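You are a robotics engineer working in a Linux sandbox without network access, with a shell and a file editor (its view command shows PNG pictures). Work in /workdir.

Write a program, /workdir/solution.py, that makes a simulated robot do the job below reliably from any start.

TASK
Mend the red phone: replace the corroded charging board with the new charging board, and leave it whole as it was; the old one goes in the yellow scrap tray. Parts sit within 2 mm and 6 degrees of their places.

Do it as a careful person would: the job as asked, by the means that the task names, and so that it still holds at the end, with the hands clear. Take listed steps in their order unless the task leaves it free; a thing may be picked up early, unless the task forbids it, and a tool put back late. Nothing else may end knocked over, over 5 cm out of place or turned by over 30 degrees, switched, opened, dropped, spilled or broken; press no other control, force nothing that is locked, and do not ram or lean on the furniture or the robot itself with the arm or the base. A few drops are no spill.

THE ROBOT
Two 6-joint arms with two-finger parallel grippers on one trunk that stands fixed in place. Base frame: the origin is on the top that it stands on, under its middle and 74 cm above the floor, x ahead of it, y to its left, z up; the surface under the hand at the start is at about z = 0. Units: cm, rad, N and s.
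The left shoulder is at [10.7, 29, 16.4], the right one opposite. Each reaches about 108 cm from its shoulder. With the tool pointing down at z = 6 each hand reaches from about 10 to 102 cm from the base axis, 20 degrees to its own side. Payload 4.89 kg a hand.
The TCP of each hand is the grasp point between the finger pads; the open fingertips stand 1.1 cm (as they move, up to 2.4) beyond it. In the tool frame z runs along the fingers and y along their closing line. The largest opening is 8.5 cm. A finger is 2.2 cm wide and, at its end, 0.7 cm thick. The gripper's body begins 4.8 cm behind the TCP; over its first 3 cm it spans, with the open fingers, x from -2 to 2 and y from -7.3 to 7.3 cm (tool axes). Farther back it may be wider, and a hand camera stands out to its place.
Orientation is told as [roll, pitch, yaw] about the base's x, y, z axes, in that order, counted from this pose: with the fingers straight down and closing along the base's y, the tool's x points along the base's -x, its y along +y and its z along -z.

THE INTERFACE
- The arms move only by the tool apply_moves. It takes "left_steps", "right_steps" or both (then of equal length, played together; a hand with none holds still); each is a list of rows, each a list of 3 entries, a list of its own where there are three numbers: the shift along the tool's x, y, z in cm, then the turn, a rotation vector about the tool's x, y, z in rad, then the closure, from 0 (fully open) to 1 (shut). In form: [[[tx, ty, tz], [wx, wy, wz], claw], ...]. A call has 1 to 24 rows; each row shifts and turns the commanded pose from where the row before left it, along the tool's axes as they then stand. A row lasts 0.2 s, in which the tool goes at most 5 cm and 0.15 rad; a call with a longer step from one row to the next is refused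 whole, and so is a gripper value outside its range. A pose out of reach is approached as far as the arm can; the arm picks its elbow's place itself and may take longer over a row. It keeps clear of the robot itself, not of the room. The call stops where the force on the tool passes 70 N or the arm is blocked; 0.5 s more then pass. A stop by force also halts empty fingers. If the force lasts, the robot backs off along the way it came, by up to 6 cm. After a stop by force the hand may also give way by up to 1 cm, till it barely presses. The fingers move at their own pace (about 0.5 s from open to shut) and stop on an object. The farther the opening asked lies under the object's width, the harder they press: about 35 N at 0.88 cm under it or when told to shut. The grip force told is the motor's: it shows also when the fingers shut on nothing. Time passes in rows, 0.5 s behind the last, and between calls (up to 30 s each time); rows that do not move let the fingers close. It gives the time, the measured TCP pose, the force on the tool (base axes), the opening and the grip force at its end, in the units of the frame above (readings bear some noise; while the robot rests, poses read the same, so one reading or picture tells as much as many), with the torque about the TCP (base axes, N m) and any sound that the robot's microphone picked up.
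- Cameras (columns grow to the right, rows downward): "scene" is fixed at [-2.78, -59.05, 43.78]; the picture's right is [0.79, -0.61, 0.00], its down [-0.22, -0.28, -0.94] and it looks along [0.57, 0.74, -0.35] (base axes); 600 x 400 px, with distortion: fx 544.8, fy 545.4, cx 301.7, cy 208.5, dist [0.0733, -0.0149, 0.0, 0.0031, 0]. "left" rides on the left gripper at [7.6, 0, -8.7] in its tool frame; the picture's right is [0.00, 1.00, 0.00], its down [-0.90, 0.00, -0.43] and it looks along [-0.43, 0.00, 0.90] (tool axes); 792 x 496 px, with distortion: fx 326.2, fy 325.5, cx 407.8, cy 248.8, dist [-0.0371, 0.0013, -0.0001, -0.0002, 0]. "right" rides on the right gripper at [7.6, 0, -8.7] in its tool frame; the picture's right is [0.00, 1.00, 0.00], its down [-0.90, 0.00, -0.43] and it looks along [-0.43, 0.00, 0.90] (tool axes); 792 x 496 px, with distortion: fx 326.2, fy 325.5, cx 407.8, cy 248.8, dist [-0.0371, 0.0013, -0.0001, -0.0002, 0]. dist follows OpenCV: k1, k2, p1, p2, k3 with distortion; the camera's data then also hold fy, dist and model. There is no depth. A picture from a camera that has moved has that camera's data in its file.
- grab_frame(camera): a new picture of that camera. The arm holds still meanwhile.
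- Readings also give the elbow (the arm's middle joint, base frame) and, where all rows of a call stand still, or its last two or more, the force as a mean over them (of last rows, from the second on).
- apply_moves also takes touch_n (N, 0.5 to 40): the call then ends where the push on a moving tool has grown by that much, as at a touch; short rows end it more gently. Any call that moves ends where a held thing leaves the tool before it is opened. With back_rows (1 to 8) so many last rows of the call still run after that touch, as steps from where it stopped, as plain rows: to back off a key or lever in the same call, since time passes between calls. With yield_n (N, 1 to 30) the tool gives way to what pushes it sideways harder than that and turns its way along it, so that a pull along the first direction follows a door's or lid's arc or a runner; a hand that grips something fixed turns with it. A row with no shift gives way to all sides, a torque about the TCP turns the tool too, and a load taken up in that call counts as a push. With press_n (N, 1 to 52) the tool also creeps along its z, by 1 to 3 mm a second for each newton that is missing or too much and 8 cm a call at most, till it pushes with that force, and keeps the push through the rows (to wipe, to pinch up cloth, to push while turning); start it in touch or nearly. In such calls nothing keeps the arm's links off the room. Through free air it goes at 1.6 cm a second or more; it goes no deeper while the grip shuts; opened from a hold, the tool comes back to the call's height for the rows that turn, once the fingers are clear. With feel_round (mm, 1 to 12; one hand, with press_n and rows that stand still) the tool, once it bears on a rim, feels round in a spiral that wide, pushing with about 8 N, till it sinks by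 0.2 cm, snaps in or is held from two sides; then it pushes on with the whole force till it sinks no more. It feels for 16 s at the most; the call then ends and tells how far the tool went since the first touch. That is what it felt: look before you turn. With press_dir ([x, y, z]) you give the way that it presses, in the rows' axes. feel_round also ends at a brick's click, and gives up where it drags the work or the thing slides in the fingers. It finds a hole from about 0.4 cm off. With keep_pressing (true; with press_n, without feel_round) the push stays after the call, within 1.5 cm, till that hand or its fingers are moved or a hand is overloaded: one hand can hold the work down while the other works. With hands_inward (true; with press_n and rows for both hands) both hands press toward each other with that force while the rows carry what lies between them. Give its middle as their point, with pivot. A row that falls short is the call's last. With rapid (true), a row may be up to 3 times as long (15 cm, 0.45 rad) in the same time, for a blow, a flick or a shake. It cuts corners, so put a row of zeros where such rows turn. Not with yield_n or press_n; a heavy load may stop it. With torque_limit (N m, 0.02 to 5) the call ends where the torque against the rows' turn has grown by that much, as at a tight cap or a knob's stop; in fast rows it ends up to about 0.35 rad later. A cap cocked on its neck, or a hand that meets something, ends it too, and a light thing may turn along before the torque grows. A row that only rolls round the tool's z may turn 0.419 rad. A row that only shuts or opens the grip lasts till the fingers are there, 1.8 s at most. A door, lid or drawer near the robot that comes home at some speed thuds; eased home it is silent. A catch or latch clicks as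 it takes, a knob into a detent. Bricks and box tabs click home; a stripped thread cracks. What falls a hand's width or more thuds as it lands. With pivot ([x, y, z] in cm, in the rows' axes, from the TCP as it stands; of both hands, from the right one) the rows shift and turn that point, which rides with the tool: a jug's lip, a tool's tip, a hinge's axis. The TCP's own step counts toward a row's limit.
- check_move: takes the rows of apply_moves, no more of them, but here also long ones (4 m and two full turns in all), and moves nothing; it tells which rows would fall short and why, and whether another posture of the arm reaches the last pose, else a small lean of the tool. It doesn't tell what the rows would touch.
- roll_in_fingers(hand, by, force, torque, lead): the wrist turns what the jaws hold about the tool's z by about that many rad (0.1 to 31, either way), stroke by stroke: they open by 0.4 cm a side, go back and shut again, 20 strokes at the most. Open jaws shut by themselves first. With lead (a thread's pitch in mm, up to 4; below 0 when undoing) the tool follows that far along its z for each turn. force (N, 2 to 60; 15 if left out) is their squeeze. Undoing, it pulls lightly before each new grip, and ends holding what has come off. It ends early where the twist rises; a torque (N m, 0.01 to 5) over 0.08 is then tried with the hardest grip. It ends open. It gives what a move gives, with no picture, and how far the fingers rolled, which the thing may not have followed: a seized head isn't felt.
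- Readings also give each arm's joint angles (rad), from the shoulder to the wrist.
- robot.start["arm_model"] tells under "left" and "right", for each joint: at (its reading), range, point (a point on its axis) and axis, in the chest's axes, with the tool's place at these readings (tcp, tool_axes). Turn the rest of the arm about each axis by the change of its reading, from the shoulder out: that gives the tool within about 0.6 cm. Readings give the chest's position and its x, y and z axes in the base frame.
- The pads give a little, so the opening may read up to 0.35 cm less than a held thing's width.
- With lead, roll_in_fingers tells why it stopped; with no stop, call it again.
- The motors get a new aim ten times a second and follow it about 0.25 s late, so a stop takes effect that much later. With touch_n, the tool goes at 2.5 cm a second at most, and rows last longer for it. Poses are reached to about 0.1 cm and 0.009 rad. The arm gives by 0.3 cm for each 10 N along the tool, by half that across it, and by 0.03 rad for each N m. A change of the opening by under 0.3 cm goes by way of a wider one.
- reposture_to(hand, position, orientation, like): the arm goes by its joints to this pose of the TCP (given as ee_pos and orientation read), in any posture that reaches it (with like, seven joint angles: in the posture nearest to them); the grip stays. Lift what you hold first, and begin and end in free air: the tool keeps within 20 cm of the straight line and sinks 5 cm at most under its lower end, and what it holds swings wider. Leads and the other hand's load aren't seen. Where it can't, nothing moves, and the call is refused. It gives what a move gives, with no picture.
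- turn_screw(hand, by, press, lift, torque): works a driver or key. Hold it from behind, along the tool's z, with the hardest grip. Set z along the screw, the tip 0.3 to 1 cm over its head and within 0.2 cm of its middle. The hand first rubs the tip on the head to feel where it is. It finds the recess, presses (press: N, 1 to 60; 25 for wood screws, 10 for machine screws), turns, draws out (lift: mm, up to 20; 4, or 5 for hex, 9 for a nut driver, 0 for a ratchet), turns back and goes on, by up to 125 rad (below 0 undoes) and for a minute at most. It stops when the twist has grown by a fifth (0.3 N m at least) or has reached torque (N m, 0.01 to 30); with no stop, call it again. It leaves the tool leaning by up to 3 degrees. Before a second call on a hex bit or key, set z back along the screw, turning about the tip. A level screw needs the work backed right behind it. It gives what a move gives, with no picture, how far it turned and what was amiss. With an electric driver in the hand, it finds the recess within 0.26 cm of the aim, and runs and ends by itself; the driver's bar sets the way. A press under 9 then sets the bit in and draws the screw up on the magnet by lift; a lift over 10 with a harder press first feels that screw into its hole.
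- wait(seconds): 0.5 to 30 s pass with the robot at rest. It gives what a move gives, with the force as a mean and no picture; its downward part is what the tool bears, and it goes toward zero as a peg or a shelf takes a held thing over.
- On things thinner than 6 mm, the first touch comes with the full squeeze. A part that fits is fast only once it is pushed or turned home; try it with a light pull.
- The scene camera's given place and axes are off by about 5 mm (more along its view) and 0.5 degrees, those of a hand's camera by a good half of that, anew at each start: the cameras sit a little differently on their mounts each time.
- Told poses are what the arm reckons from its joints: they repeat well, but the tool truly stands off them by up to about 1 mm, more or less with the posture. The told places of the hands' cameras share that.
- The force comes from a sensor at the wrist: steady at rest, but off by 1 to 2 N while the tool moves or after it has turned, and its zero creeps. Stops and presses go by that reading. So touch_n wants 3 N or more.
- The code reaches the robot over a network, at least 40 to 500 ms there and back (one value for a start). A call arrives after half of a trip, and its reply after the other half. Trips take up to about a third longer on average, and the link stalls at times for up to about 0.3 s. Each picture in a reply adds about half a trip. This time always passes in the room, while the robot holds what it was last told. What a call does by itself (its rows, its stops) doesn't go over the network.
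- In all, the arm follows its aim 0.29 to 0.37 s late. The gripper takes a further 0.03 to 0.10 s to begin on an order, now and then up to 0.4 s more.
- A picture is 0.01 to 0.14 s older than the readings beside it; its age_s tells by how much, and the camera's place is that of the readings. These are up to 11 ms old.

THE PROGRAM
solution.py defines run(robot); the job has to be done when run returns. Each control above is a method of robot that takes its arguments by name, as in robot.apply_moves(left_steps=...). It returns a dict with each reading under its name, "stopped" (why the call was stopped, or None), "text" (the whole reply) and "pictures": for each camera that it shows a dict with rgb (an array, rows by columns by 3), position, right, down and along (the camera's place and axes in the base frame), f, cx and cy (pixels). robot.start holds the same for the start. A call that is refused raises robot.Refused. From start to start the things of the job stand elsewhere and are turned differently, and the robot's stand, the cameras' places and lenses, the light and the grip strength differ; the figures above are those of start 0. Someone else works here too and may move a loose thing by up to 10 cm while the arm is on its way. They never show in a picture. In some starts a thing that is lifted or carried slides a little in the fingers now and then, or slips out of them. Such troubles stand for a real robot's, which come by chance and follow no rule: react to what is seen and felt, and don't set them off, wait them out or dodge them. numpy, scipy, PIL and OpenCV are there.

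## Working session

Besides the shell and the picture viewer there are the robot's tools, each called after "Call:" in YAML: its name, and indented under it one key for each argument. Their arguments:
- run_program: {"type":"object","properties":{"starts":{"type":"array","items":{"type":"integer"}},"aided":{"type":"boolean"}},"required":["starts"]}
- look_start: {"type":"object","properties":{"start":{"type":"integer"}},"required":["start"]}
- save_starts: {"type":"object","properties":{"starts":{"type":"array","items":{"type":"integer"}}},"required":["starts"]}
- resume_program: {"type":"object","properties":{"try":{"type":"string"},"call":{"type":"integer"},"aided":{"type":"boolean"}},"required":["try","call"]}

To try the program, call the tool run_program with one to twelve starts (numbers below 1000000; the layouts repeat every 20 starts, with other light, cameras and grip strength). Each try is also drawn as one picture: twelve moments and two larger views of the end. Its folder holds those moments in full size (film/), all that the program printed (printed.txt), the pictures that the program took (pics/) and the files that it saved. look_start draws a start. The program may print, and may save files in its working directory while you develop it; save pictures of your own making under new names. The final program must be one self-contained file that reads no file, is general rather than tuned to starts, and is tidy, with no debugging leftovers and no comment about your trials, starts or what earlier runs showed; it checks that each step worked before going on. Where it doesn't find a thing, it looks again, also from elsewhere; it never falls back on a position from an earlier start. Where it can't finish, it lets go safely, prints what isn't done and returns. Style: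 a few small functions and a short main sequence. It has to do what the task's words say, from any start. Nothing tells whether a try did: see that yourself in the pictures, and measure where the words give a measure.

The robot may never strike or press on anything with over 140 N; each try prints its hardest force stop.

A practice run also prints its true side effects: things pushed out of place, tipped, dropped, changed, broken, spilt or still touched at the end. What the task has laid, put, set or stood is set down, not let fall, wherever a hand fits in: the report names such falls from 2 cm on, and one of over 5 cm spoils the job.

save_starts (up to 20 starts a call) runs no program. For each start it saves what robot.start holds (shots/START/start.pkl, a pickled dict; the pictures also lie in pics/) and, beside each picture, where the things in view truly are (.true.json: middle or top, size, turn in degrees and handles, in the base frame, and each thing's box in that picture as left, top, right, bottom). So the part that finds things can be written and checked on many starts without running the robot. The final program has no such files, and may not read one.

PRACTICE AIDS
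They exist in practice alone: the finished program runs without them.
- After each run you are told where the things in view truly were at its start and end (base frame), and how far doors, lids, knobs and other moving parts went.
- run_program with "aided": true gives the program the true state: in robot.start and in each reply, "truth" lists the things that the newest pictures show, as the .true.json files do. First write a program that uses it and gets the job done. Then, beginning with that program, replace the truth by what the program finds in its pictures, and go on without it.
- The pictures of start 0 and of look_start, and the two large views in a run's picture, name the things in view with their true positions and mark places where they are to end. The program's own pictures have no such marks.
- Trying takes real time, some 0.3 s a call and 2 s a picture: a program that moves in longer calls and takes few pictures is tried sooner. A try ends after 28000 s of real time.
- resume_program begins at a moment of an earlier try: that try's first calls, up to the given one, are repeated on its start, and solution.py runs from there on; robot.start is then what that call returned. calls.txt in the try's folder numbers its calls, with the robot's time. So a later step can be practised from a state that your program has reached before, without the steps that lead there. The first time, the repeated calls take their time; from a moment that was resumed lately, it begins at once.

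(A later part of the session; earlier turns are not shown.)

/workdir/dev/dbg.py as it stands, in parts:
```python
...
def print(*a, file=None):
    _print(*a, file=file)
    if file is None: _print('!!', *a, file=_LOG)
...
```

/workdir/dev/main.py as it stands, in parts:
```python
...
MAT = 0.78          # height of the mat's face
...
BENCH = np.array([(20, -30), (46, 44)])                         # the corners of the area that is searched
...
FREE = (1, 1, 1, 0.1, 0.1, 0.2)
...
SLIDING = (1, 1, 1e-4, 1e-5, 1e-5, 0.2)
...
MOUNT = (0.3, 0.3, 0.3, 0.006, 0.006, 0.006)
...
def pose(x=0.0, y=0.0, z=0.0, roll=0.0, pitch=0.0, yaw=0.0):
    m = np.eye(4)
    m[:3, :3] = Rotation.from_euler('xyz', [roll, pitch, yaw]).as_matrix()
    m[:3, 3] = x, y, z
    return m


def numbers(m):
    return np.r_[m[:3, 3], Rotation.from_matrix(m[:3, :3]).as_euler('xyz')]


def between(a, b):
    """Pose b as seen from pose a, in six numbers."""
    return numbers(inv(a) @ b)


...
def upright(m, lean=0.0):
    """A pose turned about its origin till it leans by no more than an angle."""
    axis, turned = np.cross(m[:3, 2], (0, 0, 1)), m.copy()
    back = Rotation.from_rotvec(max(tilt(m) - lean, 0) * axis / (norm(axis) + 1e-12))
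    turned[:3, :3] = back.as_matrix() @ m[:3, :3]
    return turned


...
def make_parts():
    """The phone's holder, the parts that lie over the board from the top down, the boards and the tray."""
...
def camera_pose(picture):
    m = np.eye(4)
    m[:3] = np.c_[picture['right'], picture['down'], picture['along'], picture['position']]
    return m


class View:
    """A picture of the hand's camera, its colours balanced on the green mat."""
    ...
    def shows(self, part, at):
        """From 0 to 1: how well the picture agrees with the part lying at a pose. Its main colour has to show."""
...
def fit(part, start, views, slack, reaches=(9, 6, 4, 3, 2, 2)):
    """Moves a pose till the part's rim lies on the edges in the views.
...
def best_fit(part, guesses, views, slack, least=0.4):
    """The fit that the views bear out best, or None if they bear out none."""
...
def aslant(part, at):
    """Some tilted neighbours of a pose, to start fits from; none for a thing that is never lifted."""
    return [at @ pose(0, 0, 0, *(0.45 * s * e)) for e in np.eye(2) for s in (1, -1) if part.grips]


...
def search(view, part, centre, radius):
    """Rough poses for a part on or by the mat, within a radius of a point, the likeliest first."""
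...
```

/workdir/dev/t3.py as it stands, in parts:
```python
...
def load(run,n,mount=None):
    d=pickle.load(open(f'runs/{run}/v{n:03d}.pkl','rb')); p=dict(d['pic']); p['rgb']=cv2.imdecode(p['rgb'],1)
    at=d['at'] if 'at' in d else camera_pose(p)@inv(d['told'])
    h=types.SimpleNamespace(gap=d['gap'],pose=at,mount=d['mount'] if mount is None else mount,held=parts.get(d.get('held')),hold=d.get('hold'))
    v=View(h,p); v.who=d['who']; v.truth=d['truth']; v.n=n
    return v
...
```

Call:
run_program:
  starts: [200,201,202,203,204,205,206,207,208,209,210,211]

```text
start 200: the program ran to its end; ended at 482 s after 394 calls; force stops 0; side effects: none; picture: runs/036_start200/film.png
truly, at the start (base frame, cm): new charging board middle [27.8, -9.5, 1.7], turned -90.0 degrees; red back shell middle [38.8, 13.5, 3.9], turned -90.0 degrees; fix scrap top [42.2, -5.8, 1.2], turned 80.0 degrees; phone repair leaflet middle [64.2, 11.9, 13.3], turned -90.0 degrees; yellow scrap tray middle [42.2, -5.8, 1.9], turned 80.0 degrees; clamped phone middle [38.8, 13.5, 2.3], turned -90.0 degrees; green repair board middle [36.8, 13.5, 0.8], turned -90.0 degrees
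truly, at the end (base frame, cm): red back shell middle [38.8, 13.5, 3.9], turned -90.0 degrees; corroded charging board middle [42.4, -5.8, 1.4], turned 170.0 degrees; fix scrap top [42.3, -5.8, 1.2], turned 80.0 degrees; yellow scrap tray middle [42.3, -5.8, 1.9], turned 80.0 degrees; clamped phone middle [38.8, 13.5, 2.3], turned -90.0 degrees; green repair board middle [36.8, 13.5, 0.8], turned -90.0 degrees; phone repair leaflet middle [64.2, 11.9, 13.3], turned -90.0 degrees

start 201: the program ran to its end; ended at 544 s after 396 calls; force stops 0; side effects: none; picture: runs/036_start201/film.png
truly, at the start (base frame, cm): new charging board middle [22.8, -14.5, 1.7], turned -90.0 degrees; red back shell middle [33.8, 8.5, 3.9], turned -90.0 degrees; fix scrap top [35.2, -13.8, 1.2], turned -175.0 degrees; phone repair leaflet middle [59.6, 9.2, 13.3], turned -91.0 degrees; yellow scrap tray middle [35.2, -13.8, 1.9], turned -175.0 degrees; clamped phone middle [33.8, 8.5, 2.3], turned -90.0 degrees; green repair board middle [31.8, 8.5, 0.8], turned -90.0 degrees
truly, at the end (base frame, cm): red back shell middle [33.8, 8.5, 3.9], turned -90.0 degrees; corroded charging board middle [35.2, -13.7, 1.4], turned -85.0 degrees; fix scrap top [35.2, -13.8, 1.2], turned -175.0 degrees; yellow scrap tray middle [35.2, -13.8, 1.9], turned -175.0 degrees; clamped phone middle [33.8, 8.5, 2.3], turned -90.0 degrees; green repair board middle [31.8, 8.5, 0.8], turned -90.0 degrees; phone repair leaflet middle [59.6, 9.2, 13.3], turned -91.0 degrees

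start 202: the program ran to its end; ended at 570 s after 397 calls; force stops 0; side effects: none; picture: runs/036_start202/film.png
truly, at the start (base frame, cm): new charging board middle [27.8, -4.5, 1.7], turned -90.0 degrees; red back shell middle [38.8, 18.5, 3.9], turned -90.0 degrees; fix scrap top [43.8, -11.5, 1.2], turned -90.0 degrees; yellow scrap tray middle [43.8, -11.5, 1.9], turned -90.0 degrees; phone repair leaflet middle [64.0, 18.5, 13.3], turned -90.0 degrees; clamped phone middle [38.8, 18.5, 2.3], turned -90.0 degrees; green repair board middle [36.8, 18.5, 0.8], turned -90.0 degrees
truly, at the end (base frame, cm): red back shell middle [38.8, 18.5, 3.9], turned -90.0 degrees; corroded charging board middle [43.9, -11.4, 1.4], turned -179.0 degrees; fix scrap top [43.8, -11.5, 1.2], turned -90.0 degrees; yellow scrap tray middle [43.8, -11.5, 1.9], turned -90.0 degrees; clamped phone middle [38.8, 18.5, 2.3], turned -90.0 degrees; green repair board middle [36.8, 18.5, 0.8], turned -90.0 degrees; phone repair leaflet middle [64.0, 18.5, 13.3], turned -90.0 degrees

start 203: the program ran to its end; ended at 691 s after 416 calls; force stops 0; side effects: none; picture: runs/036_start203/film.png
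truly, at the start (base frame, cm): new charging board middle [27.8, -9.5, 1.7], turned -90.0 degrees; red back shell middle [38.8, 13.5, 3.9], turned -90.0 degrees; fix scrap top [43.8, -16.5, 1.2], turned -90.0 degrees; yellow scrap tray middle [43.8, -16.5, 1.9], turned -90.0 degrees; phone repair leaflet middle [64.6, 10.5, 13.3], turned -91.0 degrees; clamped phone middle [38.8, 13.5, 2.3], turned -90.0 degrees; green repair board middle [36.8, 13.5, 0.8], turned -90.0 degrees
truly, at the end (base frame, cm): red back shell middle [38.8, 13.5, 3.9], turned -90.0 degrees; corroded charging board middle [43.8, -16.5, 1.4], turned -180.0 degrees; fix scrap top [43.8, -16.5, 1.2], turned -90.0 degrees; yellow scrap tray middle [43.8, -16.5, 1.9], turned -90.0 degrees; clamped phone middle [38.8, 13.5, 2.3], turned -90.0 degrees; phone repair leaflet middle [64.6, 10.5, 13.3], turned -91.0 degrees; green repair board middle [36.8, 13.5, 0.8], turned -90.0 degrees
back shell: the views of the phone do not agree

start 204: the program ran to its end; ended at 537 s after 396 calls; force stops 0; side effects: none; picture: runs/036_start204/film.png
truly, at the start (base frame, cm): new charging board middle [27.8, -9.5, 1.7], turned -90.0 degrees; red back shell middle [38.8, 13.5, 3.9], turned -90.0 degrees; fix scrap top [43.8, -16.5, 1.2], turned -90.0 degrees; yellow scrap tray middle [43.8, -16.5, 1.9], turned -90.0 degrees; phone repair leaflet middle [64.6, 12.1, 13.3], turned -91.0 degrees; clamped phone middle [38.8, 13.5, 2.3], turned -90.0 degrees; green repair board middle [36.8, 13.5, 0.8], turned -90.0 degrees
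truly, at the end (base frame, cm): red back shell middle [38.8, 13.5, 3.9], turned -90.0 degrees; corroded charging board middle [43.8, -16.5, 1.4], turned -179.0 degrees; fix scrap top [43.8, -16.5, 1.2], turned -90.0 degrees; yellow scrap tray middle [43.8, -16.5, 1.9], turned -90.0 degrees; clamped phone middle [38.8, 13.5, 2.3], turned -90.0 degrees; phone repair leaflet middle [64.6, 12.1, 13.3], turned -91.0 degrees; green repair board middle [36.8, 13.5, 0.8], turned -90.0 degrees

start 205: the program ran to its end; ended at 538 s after 430 calls; force stops 0; side effects: none; picture: runs/036_start205/film.png
truly, at the start (base frame, cm): new charging board middle [27.8, -9.5, 1.7], turned -90.0 degrees; red back shell middle [38.8, 13.5, 3.9], turned -90.0 degrees; fix scrap top [43.8, -16.5, 1.2], turned -90.0 degrees; yellow scrap tray middle [43.8, -16.5, 1.9], turned -90.0 degrees; phone repair leaflet middle [64.5, 14.2, 13.3], turned -89.0 degrees; clamped phone middle [38.8, 13.5, 2.3], turned -90.0 degrees; green repair board middle [36.8, 13.5, 0.8], turned -90.0 degrees
truly, at the end (base frame, cm): red back shell middle [38.8, 13.5, 3.9], turned -90.0 degrees; corroded charging board middle [43.8, -16.5, 1.4], turned 180.0 degrees; fix scrap top [43.8, -16.5, 1.2], turned -90.0 degrees; yellow scrap tray middle [43.8, -16.5, 1.9], turned -90.0 degrees; clamped phone middle [38.8, 13.5, 2.3], turned -90.0 degrees; green repair board middle [36.8, 13.5, 0.8], turned -90.0 degrees; phone repair leaflet middle [64.5, 14.2, 13.3], turned -89.0 degrees
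flex strip: it is not seen in the fingers as it was taken

start 206: the program ran to its end; ended at 529 s after 411 calls; force stops 0; side effects: none; picture: runs/036_start206/film.png
truly, at the start (base frame, cm): new charging board middle [27.8, -9.5, 1.7], turned -90.0 degrees; red back shell middle [38.8, 13.5, 3.9], turned -90.0 degrees; fix scrap top [43.8, -16.5, 1.2], turned -90.0 degrees; yellow scrap tray middle [43.8, -16.5, 1.9], turned -90.0 degrees; phone repair leaflet middle [64.8, 14.0, 13.3], turned -91.0 degrees; clamped phone middle [38.8, 13.5, 2.3], turned -90.0 degrees; green repair board middle [36.8, 13.5, 0.8], turned -90.0 degrees
truly, at the end (base frame, cm): red back shell middle [38.8, 13.5, 3.9], turned -90.0 degrees; corroded charging board middle [43.8, -16.5, 1.4], turned 180.0 degrees; fix scrap top [43.8, -16.5, 1.2], turned -90.0 degrees; yellow scrap tray middle [43.8, -16.5, 1.9], turned -90.0 degrees; clamped phone middle [38.8, 13.5, 2.3], turned -90.0 degrees; green repair board middle [36.8, 13.5, 0.8], turned -90.0 degrees; phone repair leaflet middle [64.8, 14.0, 13.3], turned -91.0 degrees
flex strip: the flex strip is not where it was expected

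start 207: the program ran to its end; ended at 471 s after 397 calls; force stops 0; side effects: none; picture: runs/036_start207/film.png
truly, at the start (base frame, cm): new charging board middle [27.8, -4.5, 1.7], turned -90.0 degrees; red back shell middle [38.8, 18.5, 3.9], turned -90.0 degrees; fix scrap top [43.8, -11.5, 1.2], turned -90.0 degrees; yellow scrap tray middle [43.8, -11.5, 1.9], turned -90.0 degrees; phone repair leaflet middle [64.6, 23.0, 13.3], turned -90.0 degrees; clamped phone middle [38.8, 18.5, 2.3], turned -90.0 degrees; green repair board middle [36.8, 18.5, 0.8], turned -90.0 degrees
truly, at the end (base frame, cm): red back shell middle [38.8, 18.5, 3.9], turned -90.0 degrees; corroded charging board middle [43.9, -11.4, 1.4], turned 180.0 degrees; fix scrap top [43.8, -11.5, 1.2], turned -90.0 degrees; yellow scrap tray middle [43.8, -11.5, 1.9], turned -90.0 degrees; clamped phone middle [38.8, 18.5, 2.3], turned -90.0 degrees; green repair board middle [36.8, 18.5, 0.8], turned -90.0 degrees; phone repair leaflet middle [64.6, 23.0, 13.3], turned -90.0 degrees

start 208: the program ran to its end; ended at 511 s after 396 calls; force stops 0; side effects: none; picture: runs/036_start208/film.png
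truly, at the start (base frame, cm): new charging board middle [22.8, -4.5, 1.7], turned -90.0 degrees; red back shell middle [33.8, 18.5, 3.9], turned -90.0 degrees; fix scrap top [24.1, -12.8, 1.2], turned -9.0 degrees; phone repair leaflet middle [59.6, 17.6, 13.3], turned -89.0 degrees; clamped phone middle [33.8, 18.5, 2.3], turned -90.0 degrees
truly, at the end (base frame, cm): red back shell middle [33.7, 18.5, 3.9], turned -90.0 degrees; corroded charging board middle [24.3, -12.9, 1.4], turned -98.0 degrees; fix scrap top [24.1, -12.8, 1.2], turned -8.0 degrees; yellow scrap tray middle [24.1, -12.8, 1.9], turned -8.0 degrees; clamped phone middle [33.7, 18.5, 2.3], turned -90.0 degrees; green repair board middle [31.8, 18.5, 0.8], turned -90.0 degrees

start 209: the program ran to its end; ended at 589 s after 393 calls; force stops 0; side effects: none; picture: runs/036_start209/film.png
truly, at the start (base frame, cm): new charging board middle [27.8, -9.5, 1.7], turned -90.0 degrees; red back shell middle [38.8, 13.5, 3.9], turned -90.0 degrees; fix scrap top [38.8, -10.8, 1.2], turned -95.0 degrees; yellow scrap tray middle [38.8, -10.8, 1.9], turned -95.0 degrees; phone repair leaflet middle [64.0, 13.5, 13.3], turned -90.0 degrees; clamped phone middle [38.8, 13.5, 2.3], turned -90.0 degrees; green repair board middle [36.8, 13.5, 0.8], turned -90.0 degrees
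truly, at the end (base frame, cm): red back shell middle [38.8, 13.5, 3.9], turned -90.0 degrees; corroded charging board middle [38.8, -10.7, 1.4], turned 175.0 degrees; fix scrap top [38.8, -10.8, 1.2], turned -95.0 degrees; yellow scrap tray middle [38.8, -10.8, 1.9], turned -95.0 degrees; clamped phone middle [38.8, 13.5, 2.3], turned -90.0 degrees; green repair board middle [36.8, 13.5, 0.8], turned -90.0 degrees; phone repair leaflet middle [64.0, 13.5, 13.3], turned -90.0 degrees

start 210: the program ran to its end; ended at 502 s after 394 calls; force stops 0; side effects: none; picture: runs/036_start210/film.png
truly, at the start (base frame, cm): new charging board middle [22.8, -4.5, 1.7], turned -90.0 degrees; red back shell middle [33.8, 18.5, 3.9], turned -90.0 degrees; fix scrap top [38.8, -11.5, 1.2], turned -90.0 degrees; phone repair leaflet middle [59.5, 15.4, 13.3], turned -91.0 degrees; yellow scrap tray middle [38.8, -11.5, 1.9], turned -90.0 degrees; clamped phone middle [33.8, 18.5, 2.3], turned -90.0 degrees
truly, at the end (base frame, cm): red back shell middle [33.8, 18.5, 3.9], turned -90.0 degrees; corroded charging board middle [38.7, -11.4, 1.4], turned -180.0 degrees; fix scrap top [38.8, -11.5, 1.2], turned -90.0 degrees; yellow scrap tray middle [38.8, -11.5, 1.9], turned -90.0 degrees; phone repair leaflet middle [59.5, 15.4, 13.3], turned -91.0 degrees; clamped phone middle [33.8, 18.5, 2.3], turned -90.0 degrees; green repair board middle [31.8, 18.5, 0.8], turned -90.0 degrees

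start 211: the program ran to its end; ended at 596 s after 396 calls; force stops 0; side effects: none; picture: runs/036_start211/film.png
truly, at the start (base frame, cm): new charging board middle [22.8, -14.5, 1.7], turned -90.0 degrees; red back shell middle [33.8, 8.5, 3.9], turned -90.0 degrees; fix scrap top [34.3, -14.1, 1.2], turned -104.0 degrees; phone repair leaflet middle [59.7, 10.9, 13.3], turned -91.0 degrees; yellow scrap tray middle [34.3, -14.1, 1.9], turned -104.0 degrees; clamped phone middle [33.8, 8.5, 2.3], turned -90.0 degrees; green repair board middle [31.8, 8.5, 0.8], turned -90.0 degrees
truly, at the end (base frame, cm): red back shell middle [33.8, 8.5, 3.9], turned -90.0 degrees; corroded charging board middle [34.3, -14.1, 1.4], turned 166.0 degrees; fix scrap top [34.3, -14.1, 1.2], turned -104.0 degrees; yellow scrap tray middle [34.3, -14.1, 1.9], turned -104.0 degrees; clamped phone middle [33.8, 8.5, 2.3], turned -90.0 degrees; green repair board middle [31.8, 8.5, 0.8], turned -90.0 degrees; phone repair leaflet middle [59.7, 10.9, 13.3], turned -91.0 degrees
```

```bash
cd /workdir; ls runs/036_start200 runs/036_start200/pics | head -20; for s in 200 203 205 206; do ls runs/036_start$s/pics/*right.png | wc -l; done; grep -c . runs/036_start200/calls.txt; sed -n 1,12p runs/036_start200/calls.txt; grep "FIT" runs/026_start118/log.txt | tail -22 | cut -c1-70
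```

```text
runs/036_start200:
calls.txt
film
film.png
pics
printed.txt
solution.py

runs/036_start200/pics:
000_left.json
000_left.png
000_right.json
000_right.png
000_scene.json
000_scene.png
006_right.json
006_right.png
009_right.json
009_right.png
013_right.json
90
97
96
96
394
1 1.5 s apply_moves
2 2.9 s apply_moves
3 6.2 s apply_moves
4 7.2 s wait
5 7.3 s grab_frame
6 9.8 s apply_moves
7 10.9 s wait
8 11.0 s grab_frame
9 12.1 s apply_moves
10 13.2 s wait
11 13.3 s grab_frame
12 17.7 s apply_moves
 FIT v66 phone holder put_in/survey/confirm [38.818 13.488  1.78  -0. 
 FIT v67 phone holder put_in/survey/confirm [38.793 13.491  1.78   0. 
 FIT v68 connector cover put_in/pick/confirm [38.745  0.161  1.408 -0.
 FIT v69 connector cover put_in/pick/confirm [38.743  0.174  1.354  0.
 FIT v70 connector cover put_in/lower_into/measure_hold NONE 0.3s
 FIT v71 connector cover put_in/check_seat/confirm [38.792  8.792  3.8
 FIT v72 phone holder put_in/survey/confirm [38.826 13.476  1.78   0. 
 FIT v73 phone holder put_in/survey/confirm [38.809 13.486  1.78   0. 
 FIT v74 coil put_in/pick/confirm [49.528 13.795  1.692 -0.002 -0.001 
 FIT v75 coil put_in/pick/confirm [49.505 13.808  1.69  -0.001 -0.001 
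 FIT v76 coil put_in/lower_into/measure_hold NONE 0.3s
 FIT v77 coil put_in/check_seat/confirm [38.774 13.93   3.726  0.005 -
 FIT v78 phone holder put_in/survey/confirm [38.854 13.469  1.78   0. 
 FIT v79 phone holder put_in/survey/confirm [38.792 13.494  1.78   0. 
 FIT v80 back shell put_in/pick/confirm [45.078 34.79   2.413  0.001 -
 FIT v81 back shell put_in/pick/confirm [45.059 34.815  2.397  0.002 -
 FIT v82 back shell put_in/lower_into/measure_hold NONE 0.4s
 FIT v83 back shell put_in/check_seat/confirm [38.738 13.5    4.085 -0
 FIT v84 scrap tray check_tray/scrap/in_tray/locate/sight [ 43.821 -16
 FIT v86 scrap tray check_tray/scrap/in_tray/locate/sight [ 43.81  -16
 FIT v87 corroded board check_tray/scrap/in_tray/locate/sight [ 43.91 
 FIT v89 corroded board check_tray/scrap/in_tray/locate/sight [ 43.856
```

View /workdir/runs/036_start205/film.png

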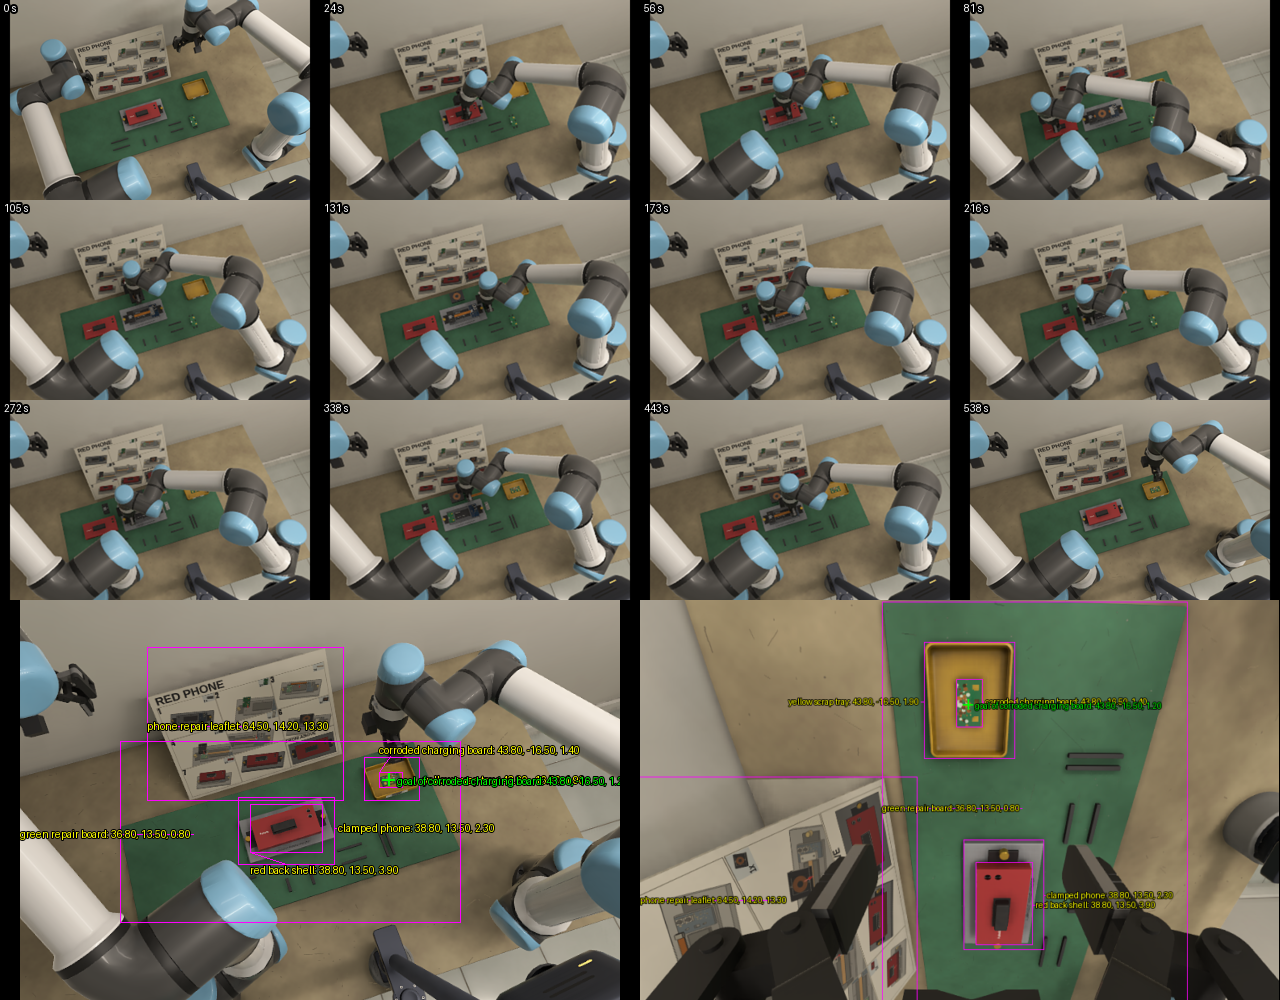

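```bash
cd /workdir && cat > dev/inside.py <<'E'
import sys,glob,cv2,numpy as np
rows=[]
for run in sys.argv[1:]:
    fs=sorted(glob.glob(f'runs/{run}/pics/*_right.png'),key=lambda f:int(f.split('/')[-1].split('_')[0]))
    ims=[cv2.imread(fs[k])[::-1,::-1][70:460,270:510] for k in (-29,-11)]
    im=np.ascontiguousarray((255*(np.hstack(ims)/255.)**0.7).astype(np.uint8)); cv2.putText(im,run,(5,20),0,0.6,(0,255,255),2); rows.append(im)
while len(rows)%4: rows.append(0*rows[0])
cv2.imwrite('dev/o.png',np.vstack([np.hstack(rows[i:i+4]) for i in range(0,len(rows),4)]))
E
python3 dev/inside.py $(cd runs; ls -d 036_*)
```

```text
(no output)
```

View /workdir/dev/o.png

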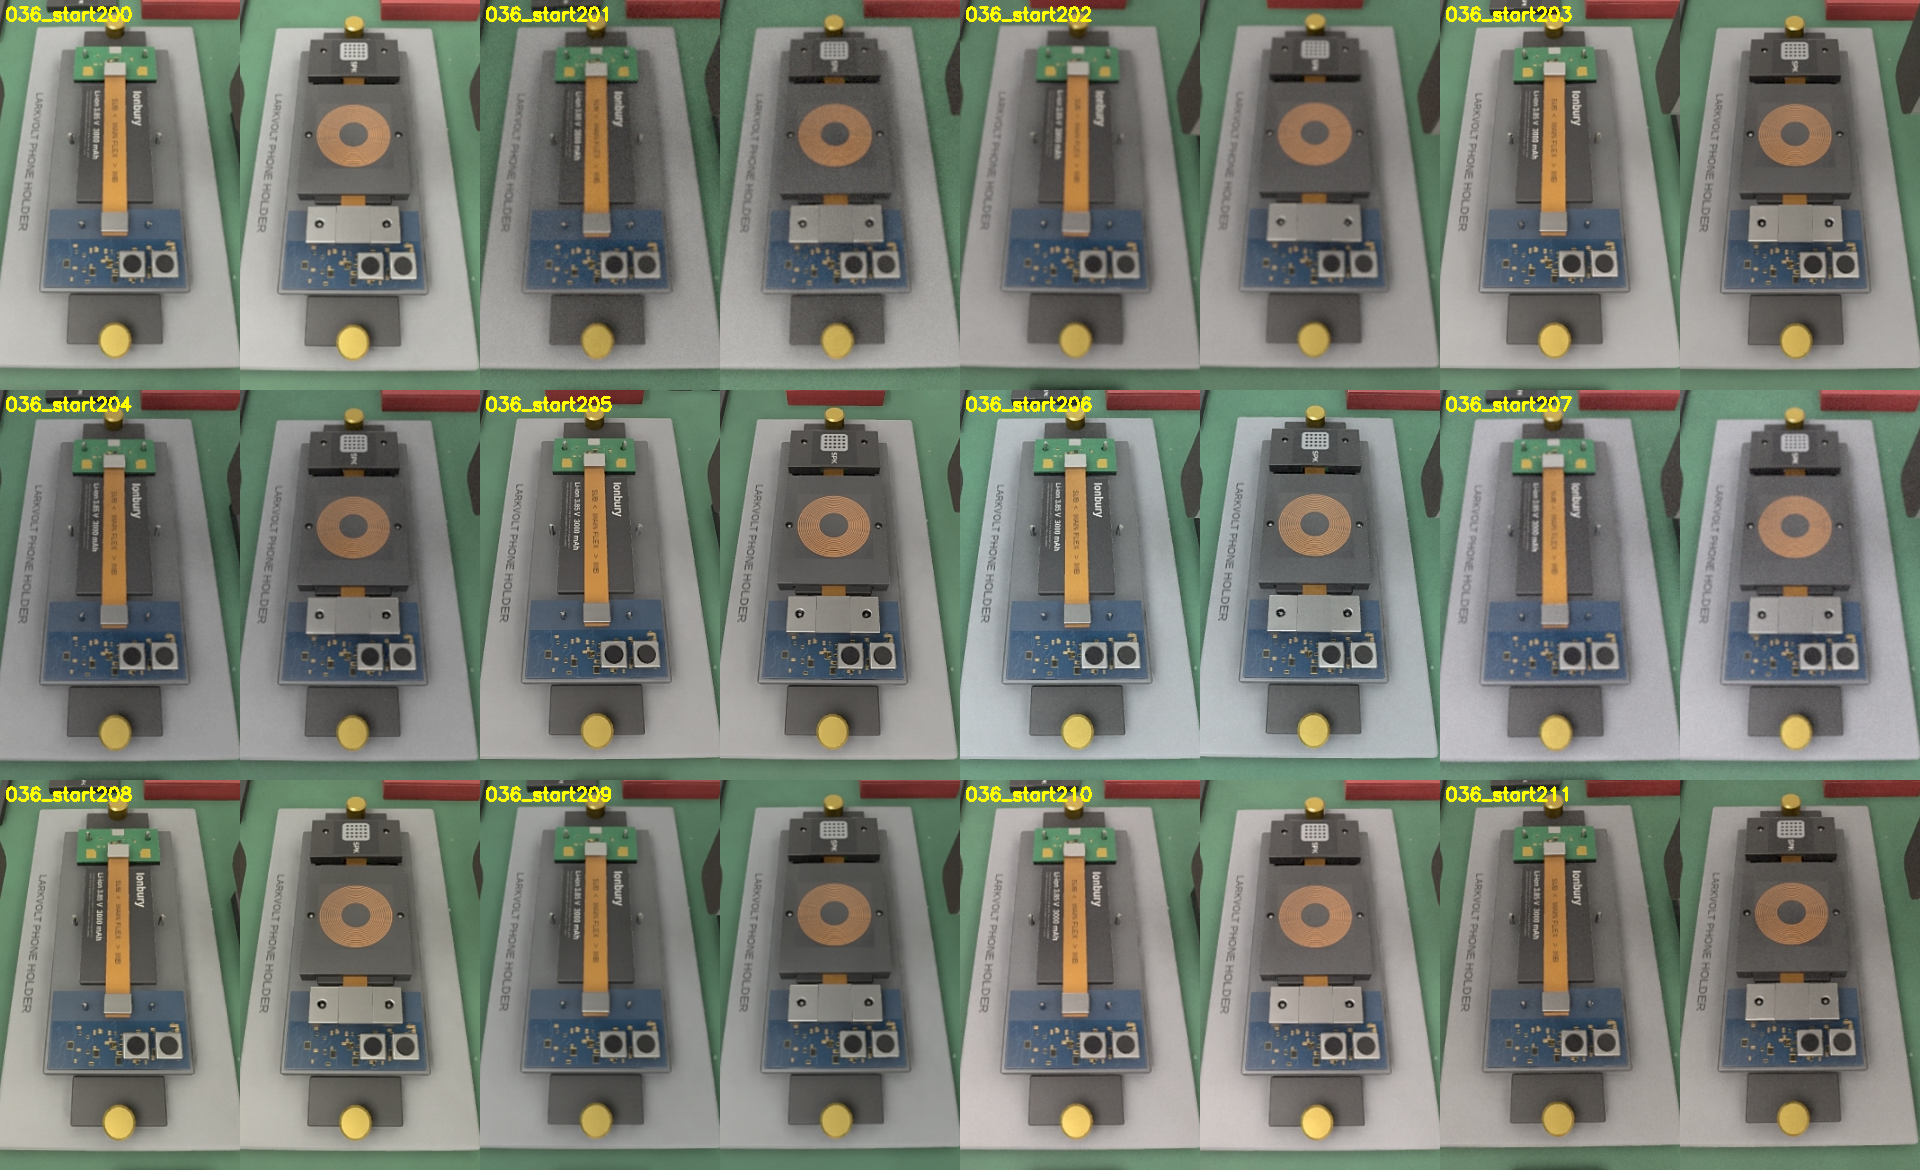

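```bash
cd /workdir && python3 - <<'E'
import glob,cv2,numpy as np
def pics(run): return sorted(glob.glob(f'runs/{run}/pics/*_right.png'),key=lambda f:int(f.split('/')[-1].split('_')[0]))
def sheet(items,cols,name,sc):
    ims=[]
    for run,k in items:
        im=cv2.resize(np.ascontiguousarray(cv2.imread(pics(run)[k])[::-1,::-1]),None,fx=sc,fy=sc,interpolation=cv2.INTER_AREA); im=(255*(im/255.)**0.7).astype(np.uint8)
        cv2.putText(im,f'{run[-3:]} v{k}',(5,20),0,0.6,(0,255,255),2); ims.append(im)
    while len(ims)%cols: ims.append(0*ims[0])
    cv2.imwrite(name,np.vstack([np.hstack(ims[i:i+cols]) for i in range(0,len(ims),cols)]))
sheet([('036_start203',k) for k in range(1,9)]+[('036_start205',k) for k in range(56,60)]+[('036_start206',k) for k in (38,56,58,59)],4,'dev/o.png',0.6)
E
```

```text
(no output)
```

View /workdir/dev/o.png

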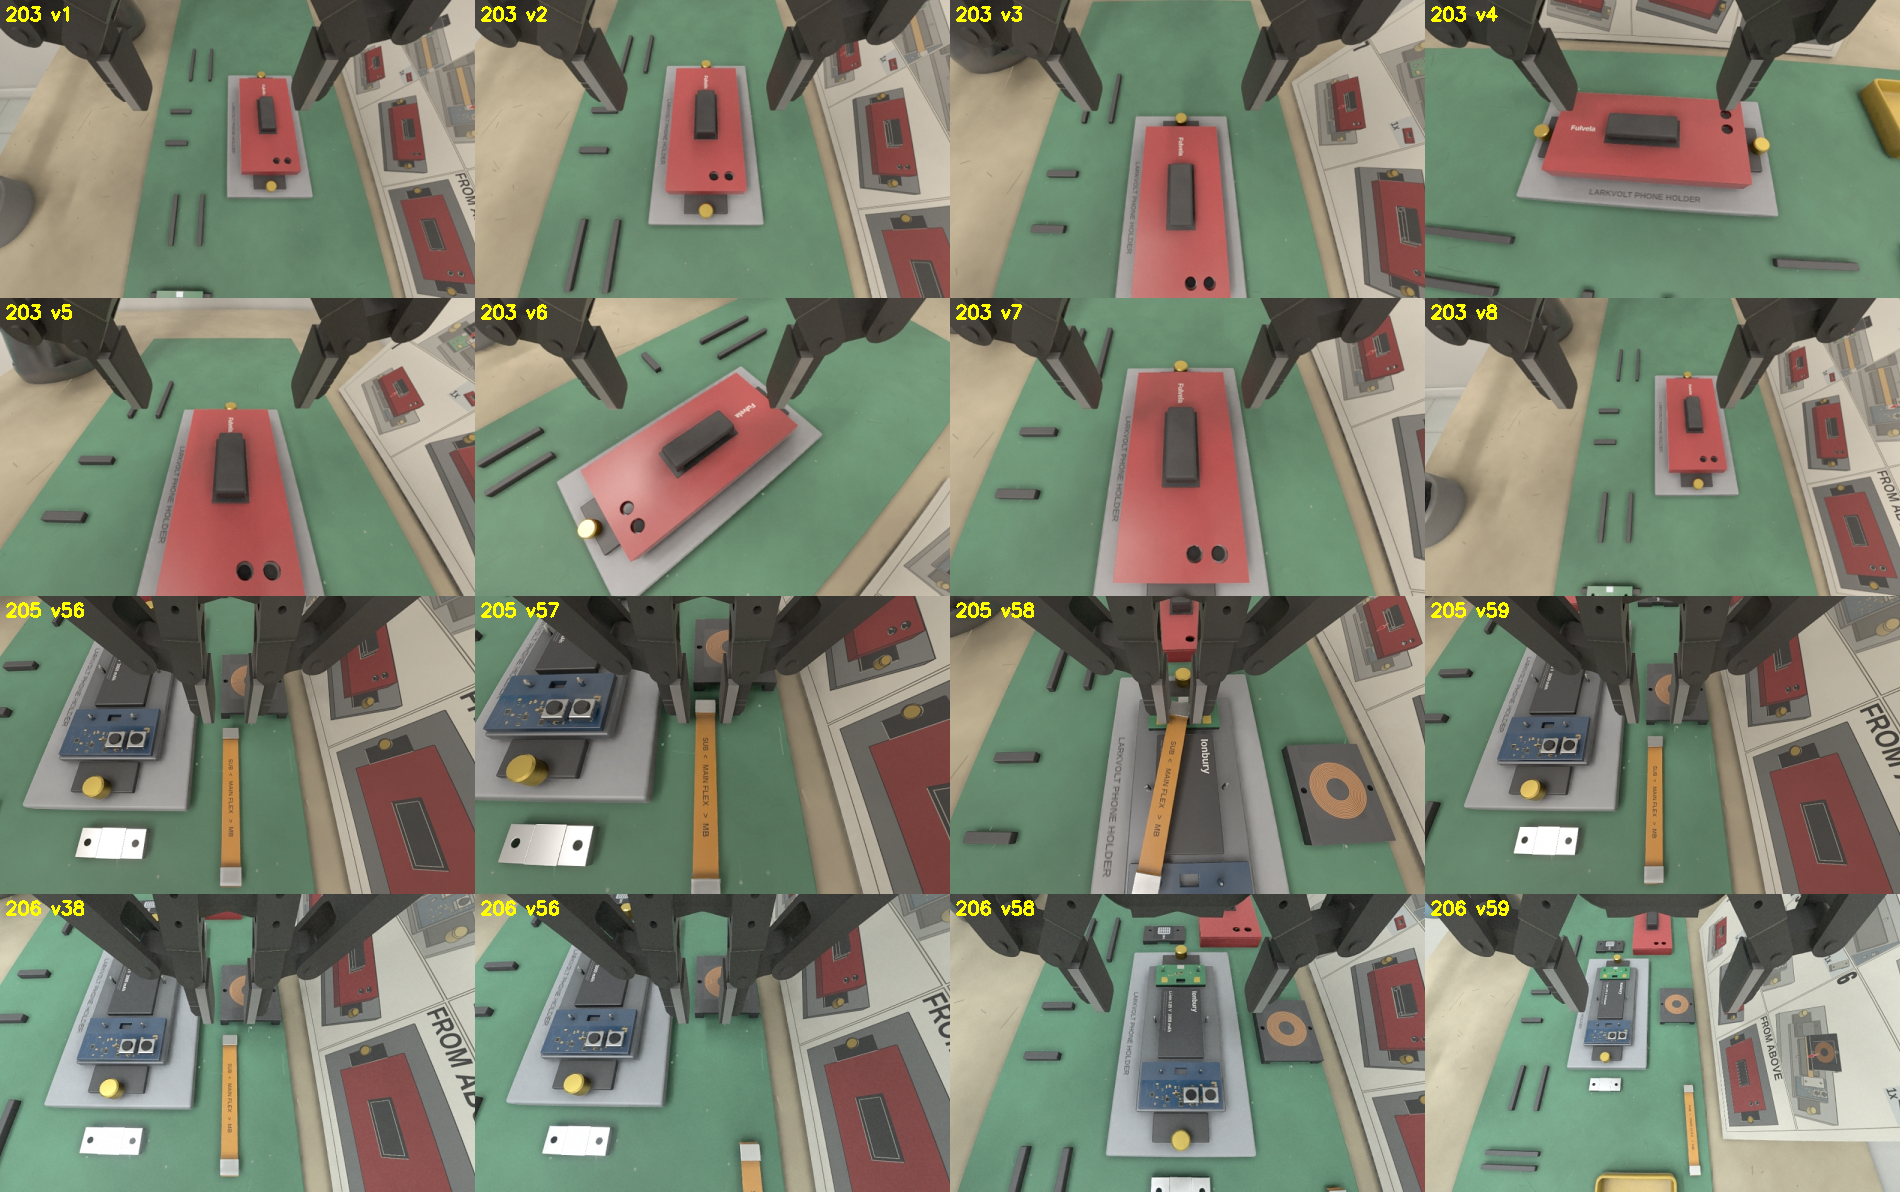

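```bash
cd /workdir && cat runs/036_start203/pics/006_right.json | head -c 900; echo; cat > dev/t16.py <<'E'
import sys,json,glob,types; sys.path.insert(0,'dev')
from main import *
np.set_printoptions(precision=3, suppress=True, linewidth=200)
import pickle
S=pickle.load(open('shots/0/start.pkl','rb'))
def told():
    p=pose(*S['right_ee_pos'],*S['right_orientation'])@pose(yaw=-np.pi/2); return inv(p)@camera_pose(S['pictures']['right'])
def views_of(run,ks):
    fs=sorted(glob.glob(f'runs/{run}/pics/*_right.png'),key=lambda f:int(f.split('/')[-1].split('_')[0]))
    h=types.SimpleNamespace(gap=8.5,mount=told(),held=None,hold=None); out=[]
    for k in ks:
        p=json.load(open(fs[k][:-3]+'json')); p=p.get('camera',p); p['rgb']=cv2.imread(fs[k])[:,:,::-1]
        h.pose=camera_pose(p)@inv(told()); out.append(View(h,p))
    return h,out
def calibrate(run,ks=range(1,8),verbose=True):
    holder,stack,*_=make_parts(); shell=stack[0]
    h,v=views_of(run,ks)
    rough=best_fit(shell,search(v[0],shell,BENCH.mean(0),20),[v[0]],FREE)
    exact=best_fit(shell,[rough]+aslant(shell,rough)+search(v[2],shell,rough[:2,3],2),v[1:3],FREE)
    phone=upright(exact); phone[2,3]=MAT+holder.height+shell.place[2,3]; views=v[1:]
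    if verbose: print('exact',numbers(exact))
    for reaches in ((12, 8), (6, 4), (3, 2), (2,)):
        phone,tweak=fit(shell,phone,views,SLIDING+MOUNT,reaches); h.mount=h.mount@tweak
        if verbose: print(numbers(phone),between(told(),h.mount),np.array([w.shows(shell,phone) for w in views]))
    return phone,h,views,shell
if __name__=='__main__':
    calibrate('036_start203')
    for run in sorted(glob.glob('runs/036_*'))+sorted(glob.glob('runs/026_*')):
        phone,h,views,shell=calibrate(run[5:],verbose=False); print(run[5:],between(told(),h.mount),np.array([w.shows(shell,phone) for w in views]))
E
python3 dev/t16.py
```

```text
{"position": [33.01, -2.72, 28.81], "right": [-1.0, -0.0013, 0.0001], "down": [-0.0011, 0.9034, 0.4288], "along": [-0.0006, 0.4288, -0.9034], "f": 326.2, "cx": 407.8, "cy": 248.8, "fy": 325.5, "dist": [-0.0371, 0.0013, -0.0001, -0.0002, 0], "model": "radial", "age_s": 0.088}
exact [38.316 13.482  4.676  0.004 -0.011 -0.003]
[38.545 13.653  4.1    0.    -0.    -0.003] [-0.281 -0.068  0.561  0.002  0.002  0.001] [0.806 0.798 0.262 0.703 0.352 0.806]
[38.571 13.685  4.1    0.    -0.    -0.003] [-0.348 -0.087  0.62  -0.     0.004  0.003] [0.815 0.84  0.402 0.739 0.295 0.833]
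[38.562 13.706  4.1    0.    -0.    -0.003] [-0.341 -0.088  0.635 -0.001  0.004  0.002] [0.827 0.841 0.455 0.744 0.259 0.822]
[38.564 13.708  4.1    0.    -0.    -0.003] [-0.344 -0.084  0.635 -0.001  0.005  0.002] [0.828 0.84  0.46  0.743 0.249 0.824]
036_start200 [ 0.169  0.234  0.146 -0.003 -0.003  0.001] [0.848 0.823 0.867 0.793 0.798 0.845]
036_start201 [-0.181 -0.252  0.289  0.001  0.005  0.002] [0.788 0.824 0.782 0.797 0.8   0.797]
036_start202 [-0.182  0.25  -0.385  0.002  0.001 -0.01 ] [0.805 0.784 0.804 0.687 0.828 0.813]
036_start203 [-0.344 -0.084  0.635 -0.001  0.005  0.002] [0.828 0.84  0.46  0.743 0.249 0.824]
036_start204 [ 0.067  0.009  0.247 -0.005 -0.002 -0.001] [0.805 0.828 0.875 0.774 0.786 0.814]
036_start205 [-0.068 -0.065  0.446 -0.004  0.002 -0.002] [0.804 0.813 0.837 0.765 0.815 0.793]
036_start206 [-0.149  0.103 -0.173  0.001  0.004 -0.003] [0.813 0.85  0.871 0.758 0.742 0.806]
036_start207 [-0.109 -0.067 -0.187 -0.009  0.003  0.002] [0.765 0.826 0.786 0.758 0.776 0.805]
036_start208 [ 0.082 -0.096  0.263 -0.002  0.008  0.002] [0.824 0.757 0.819 0.8   0.763 0.812]
036_start209 [-0.05   0.305 -0.112 -0.003  0.001  0.003] [0.804 0.799 0.856 0.795 0.79  0.794]
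036_start210 [ 0.112  0.119  0.395 -0.003  0.004  0.006] [0.839 0.799 0.859 0.79  0.759 0.799]
036_start211 [-0.067 -0.133 -0.013  0.003  0.005  0.01 ] [0.815 0.825 0.847 0.773 0.757 0.807]
026_start100 [-0.07   0.001  0.102 -0.     0.006  0.003] [0.813 0.824 0.858 0.606 0.779 0.794]
026_start101 [ 0.156  0.063  0.447 -0.004 -0.003 -0.   ] [0.852 0.829 0.873 0.702 0.81  0.849]
026_start107 [ 0.024 -0.032  0.421  0.006  0.006 -0.003] [0.808 0.758 0.813 0.733 0.768 0.778]
026_start108 [-0.162 -0.269  0.098  0.002  0.003  0.001] [0.758 0.827 0.745 0.69  0.789 0.801]
026_start109 [ 0.028 -0.179 -0.8   -0.001 -0.001 -0.001] [0.807 0.819 0.845 0.756 0.791 0.831]
026_start110 [-0.303  0.222 -0.226  0.003 -0.002  0.006] [0.811 0.814 0.875 0.773 0.817 0.836]
026_start114 [ 0.217  0.333 -0.367  0.003 -0.001  0.   ] [0.8   0.811 0.836 0.813 0.781 0.822]
026_start115 [ 0.13   0.135 -0.116  0.003 -0.004  0.012] [0.833 0.843 0.875 0.745 0.784 0.827]
026_start116 [-0.206  0.155 -0.228  0.006  0.005  0.   ] [0.81  0.829 0.83  0.759 0.793 0.829]
026_start117 [-0.102  0.195  0.304 -0.001 -0.002  0.003] [0.798 0.826 0.835 0.78  0.814 0.817]
026_start118 [-0.126  0.195  0.092 -0.    -0.     0.005] [0.802 0.835 0.884 0.797 0.817 0.818]
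026_start119 [-0.291  0.185 -0.467  0.006  0.001  0.004] [0.787 0.818 0.847 0.811 0.794 0.821]
```

```bash
cd /workdir && nproc && cat > dev/t17.py <<'E'
import sys; sys.path.insert(0,'dev')
from t16 import *
from multiprocessing import Pool
cv2.setNumThreads(1)
SCH={'now':((12,8),(6,4),(3,2),(2,)),'wide':((24,16),(12,8),(6,4),(3,2),(2,)),'wide2':((20,20),(14,10),(6,4),(3,2),(2,)),'wide3':((32,24),(16,12),(8,6),(4,3),(2,2))}
def one(run):
    rng=np.random.default_rng(int(run[-3:]))
    phone,h,views,shell=calibrate(run,verbose=False)
    for reaches in SCH['wide']:
        phone,tweak=fit(shell,phone,views,SLIDING+MOUNT,reaches); h.mount=h.mount@tweak
    ref=h.mount.copy(); out=[]
    for k in range(6):
        m0=ref@pose(*rng.normal(0,1,6)*(0.3,0.3,0.5,0.007,0.007,0.007)); h.mount=m0
        start=upright(fit(shell,phone@pose(*(views[0].at@m0-views[0].at@ref)[:3,3]),views[:2],FREE)[0]); start[2,3]=4.1; r=[]
        for name,sch in SCH.items():
            h.mount=m0; p=start
            for reaches in sch:
                p,tweak=fit(shell,p,views,SLIDING+MOUNT,reaches); h.mount=h.mount@tweak
            r.append((norm(between(ref,h.mount)[:3]),min(w.shows(shell,p) for w in views)))
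        out.append(r)
    return out
runs=[r[5:] for r in sorted(glob.glob('runs/036_*'))+sorted(glob.glob('runs/026_*'))]
with Pool(4) as P: R=np.array(sum(P.map(one,runs),[]))
for i,n in enumerate(SCH):
    e,s=R[:,i].T; bad=e>0.12
    print(n,'bad',bad.sum(),'of',len(e),'bad scores',np.sort(s[bad])[::-1][:14],'errs',e[bad][np.argsort(-s[bad])][:8],'good min score',np.sort(s[~bad])[:4],'good err',np.percentile(e[~bad],[50,95]))
E
OMP_NUM_THREADS=1 timeout 560 python3 dev/t17.py
```

```text
2
now bad 28 of 144 bad scores [0.591 0.579 0.467 0.427 0.316 0.312 0.308 0.303 0.284 0.28  0.271 0.25  0.249 0.235] errs [0.159 0.158 0.322 0.256 0.644 0.289 0.689 0.711] good min score [0.599 0.601 0.603 0.605] good err [0.001 0.017]
wide bad 1 of 144 bad scores [0.331] errs [1.69] good min score [0.604 0.604 0.605 0.605] good err [0.001 0.002]
wide2 bad 0 of 144 bad scores [] errs [] good min score [0.604 0.604 0.605 0.605] good err [0.001 0.002]
wide3 bad 0 of 144 bad scores [] errs [] good min score [0.603 0.603 0.604 0.604] good err [0.001 0.004]
```

```bash
cd /workdir && sed -i 's/for reaches in ((12, 8), (6, 4), (3, 2), (2,)):/for reaches in ((20, 20), (14, 10), (6, 4), (3, 2), (2,)):/' dev/main.py && diff dev/main.py solution.py; cp dev/main.py solution.py && md5sum solution.py
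```

```text
784c784
<         for reaches in ((20, 20), (14, 10), (6, 4), (3, 2), (2,)):
---
>         for reaches in ((12, 8), (6, 4), (3, 2), (2,)):
f56b5fab818906d9629673f8b3f5f88f  solution.py
```

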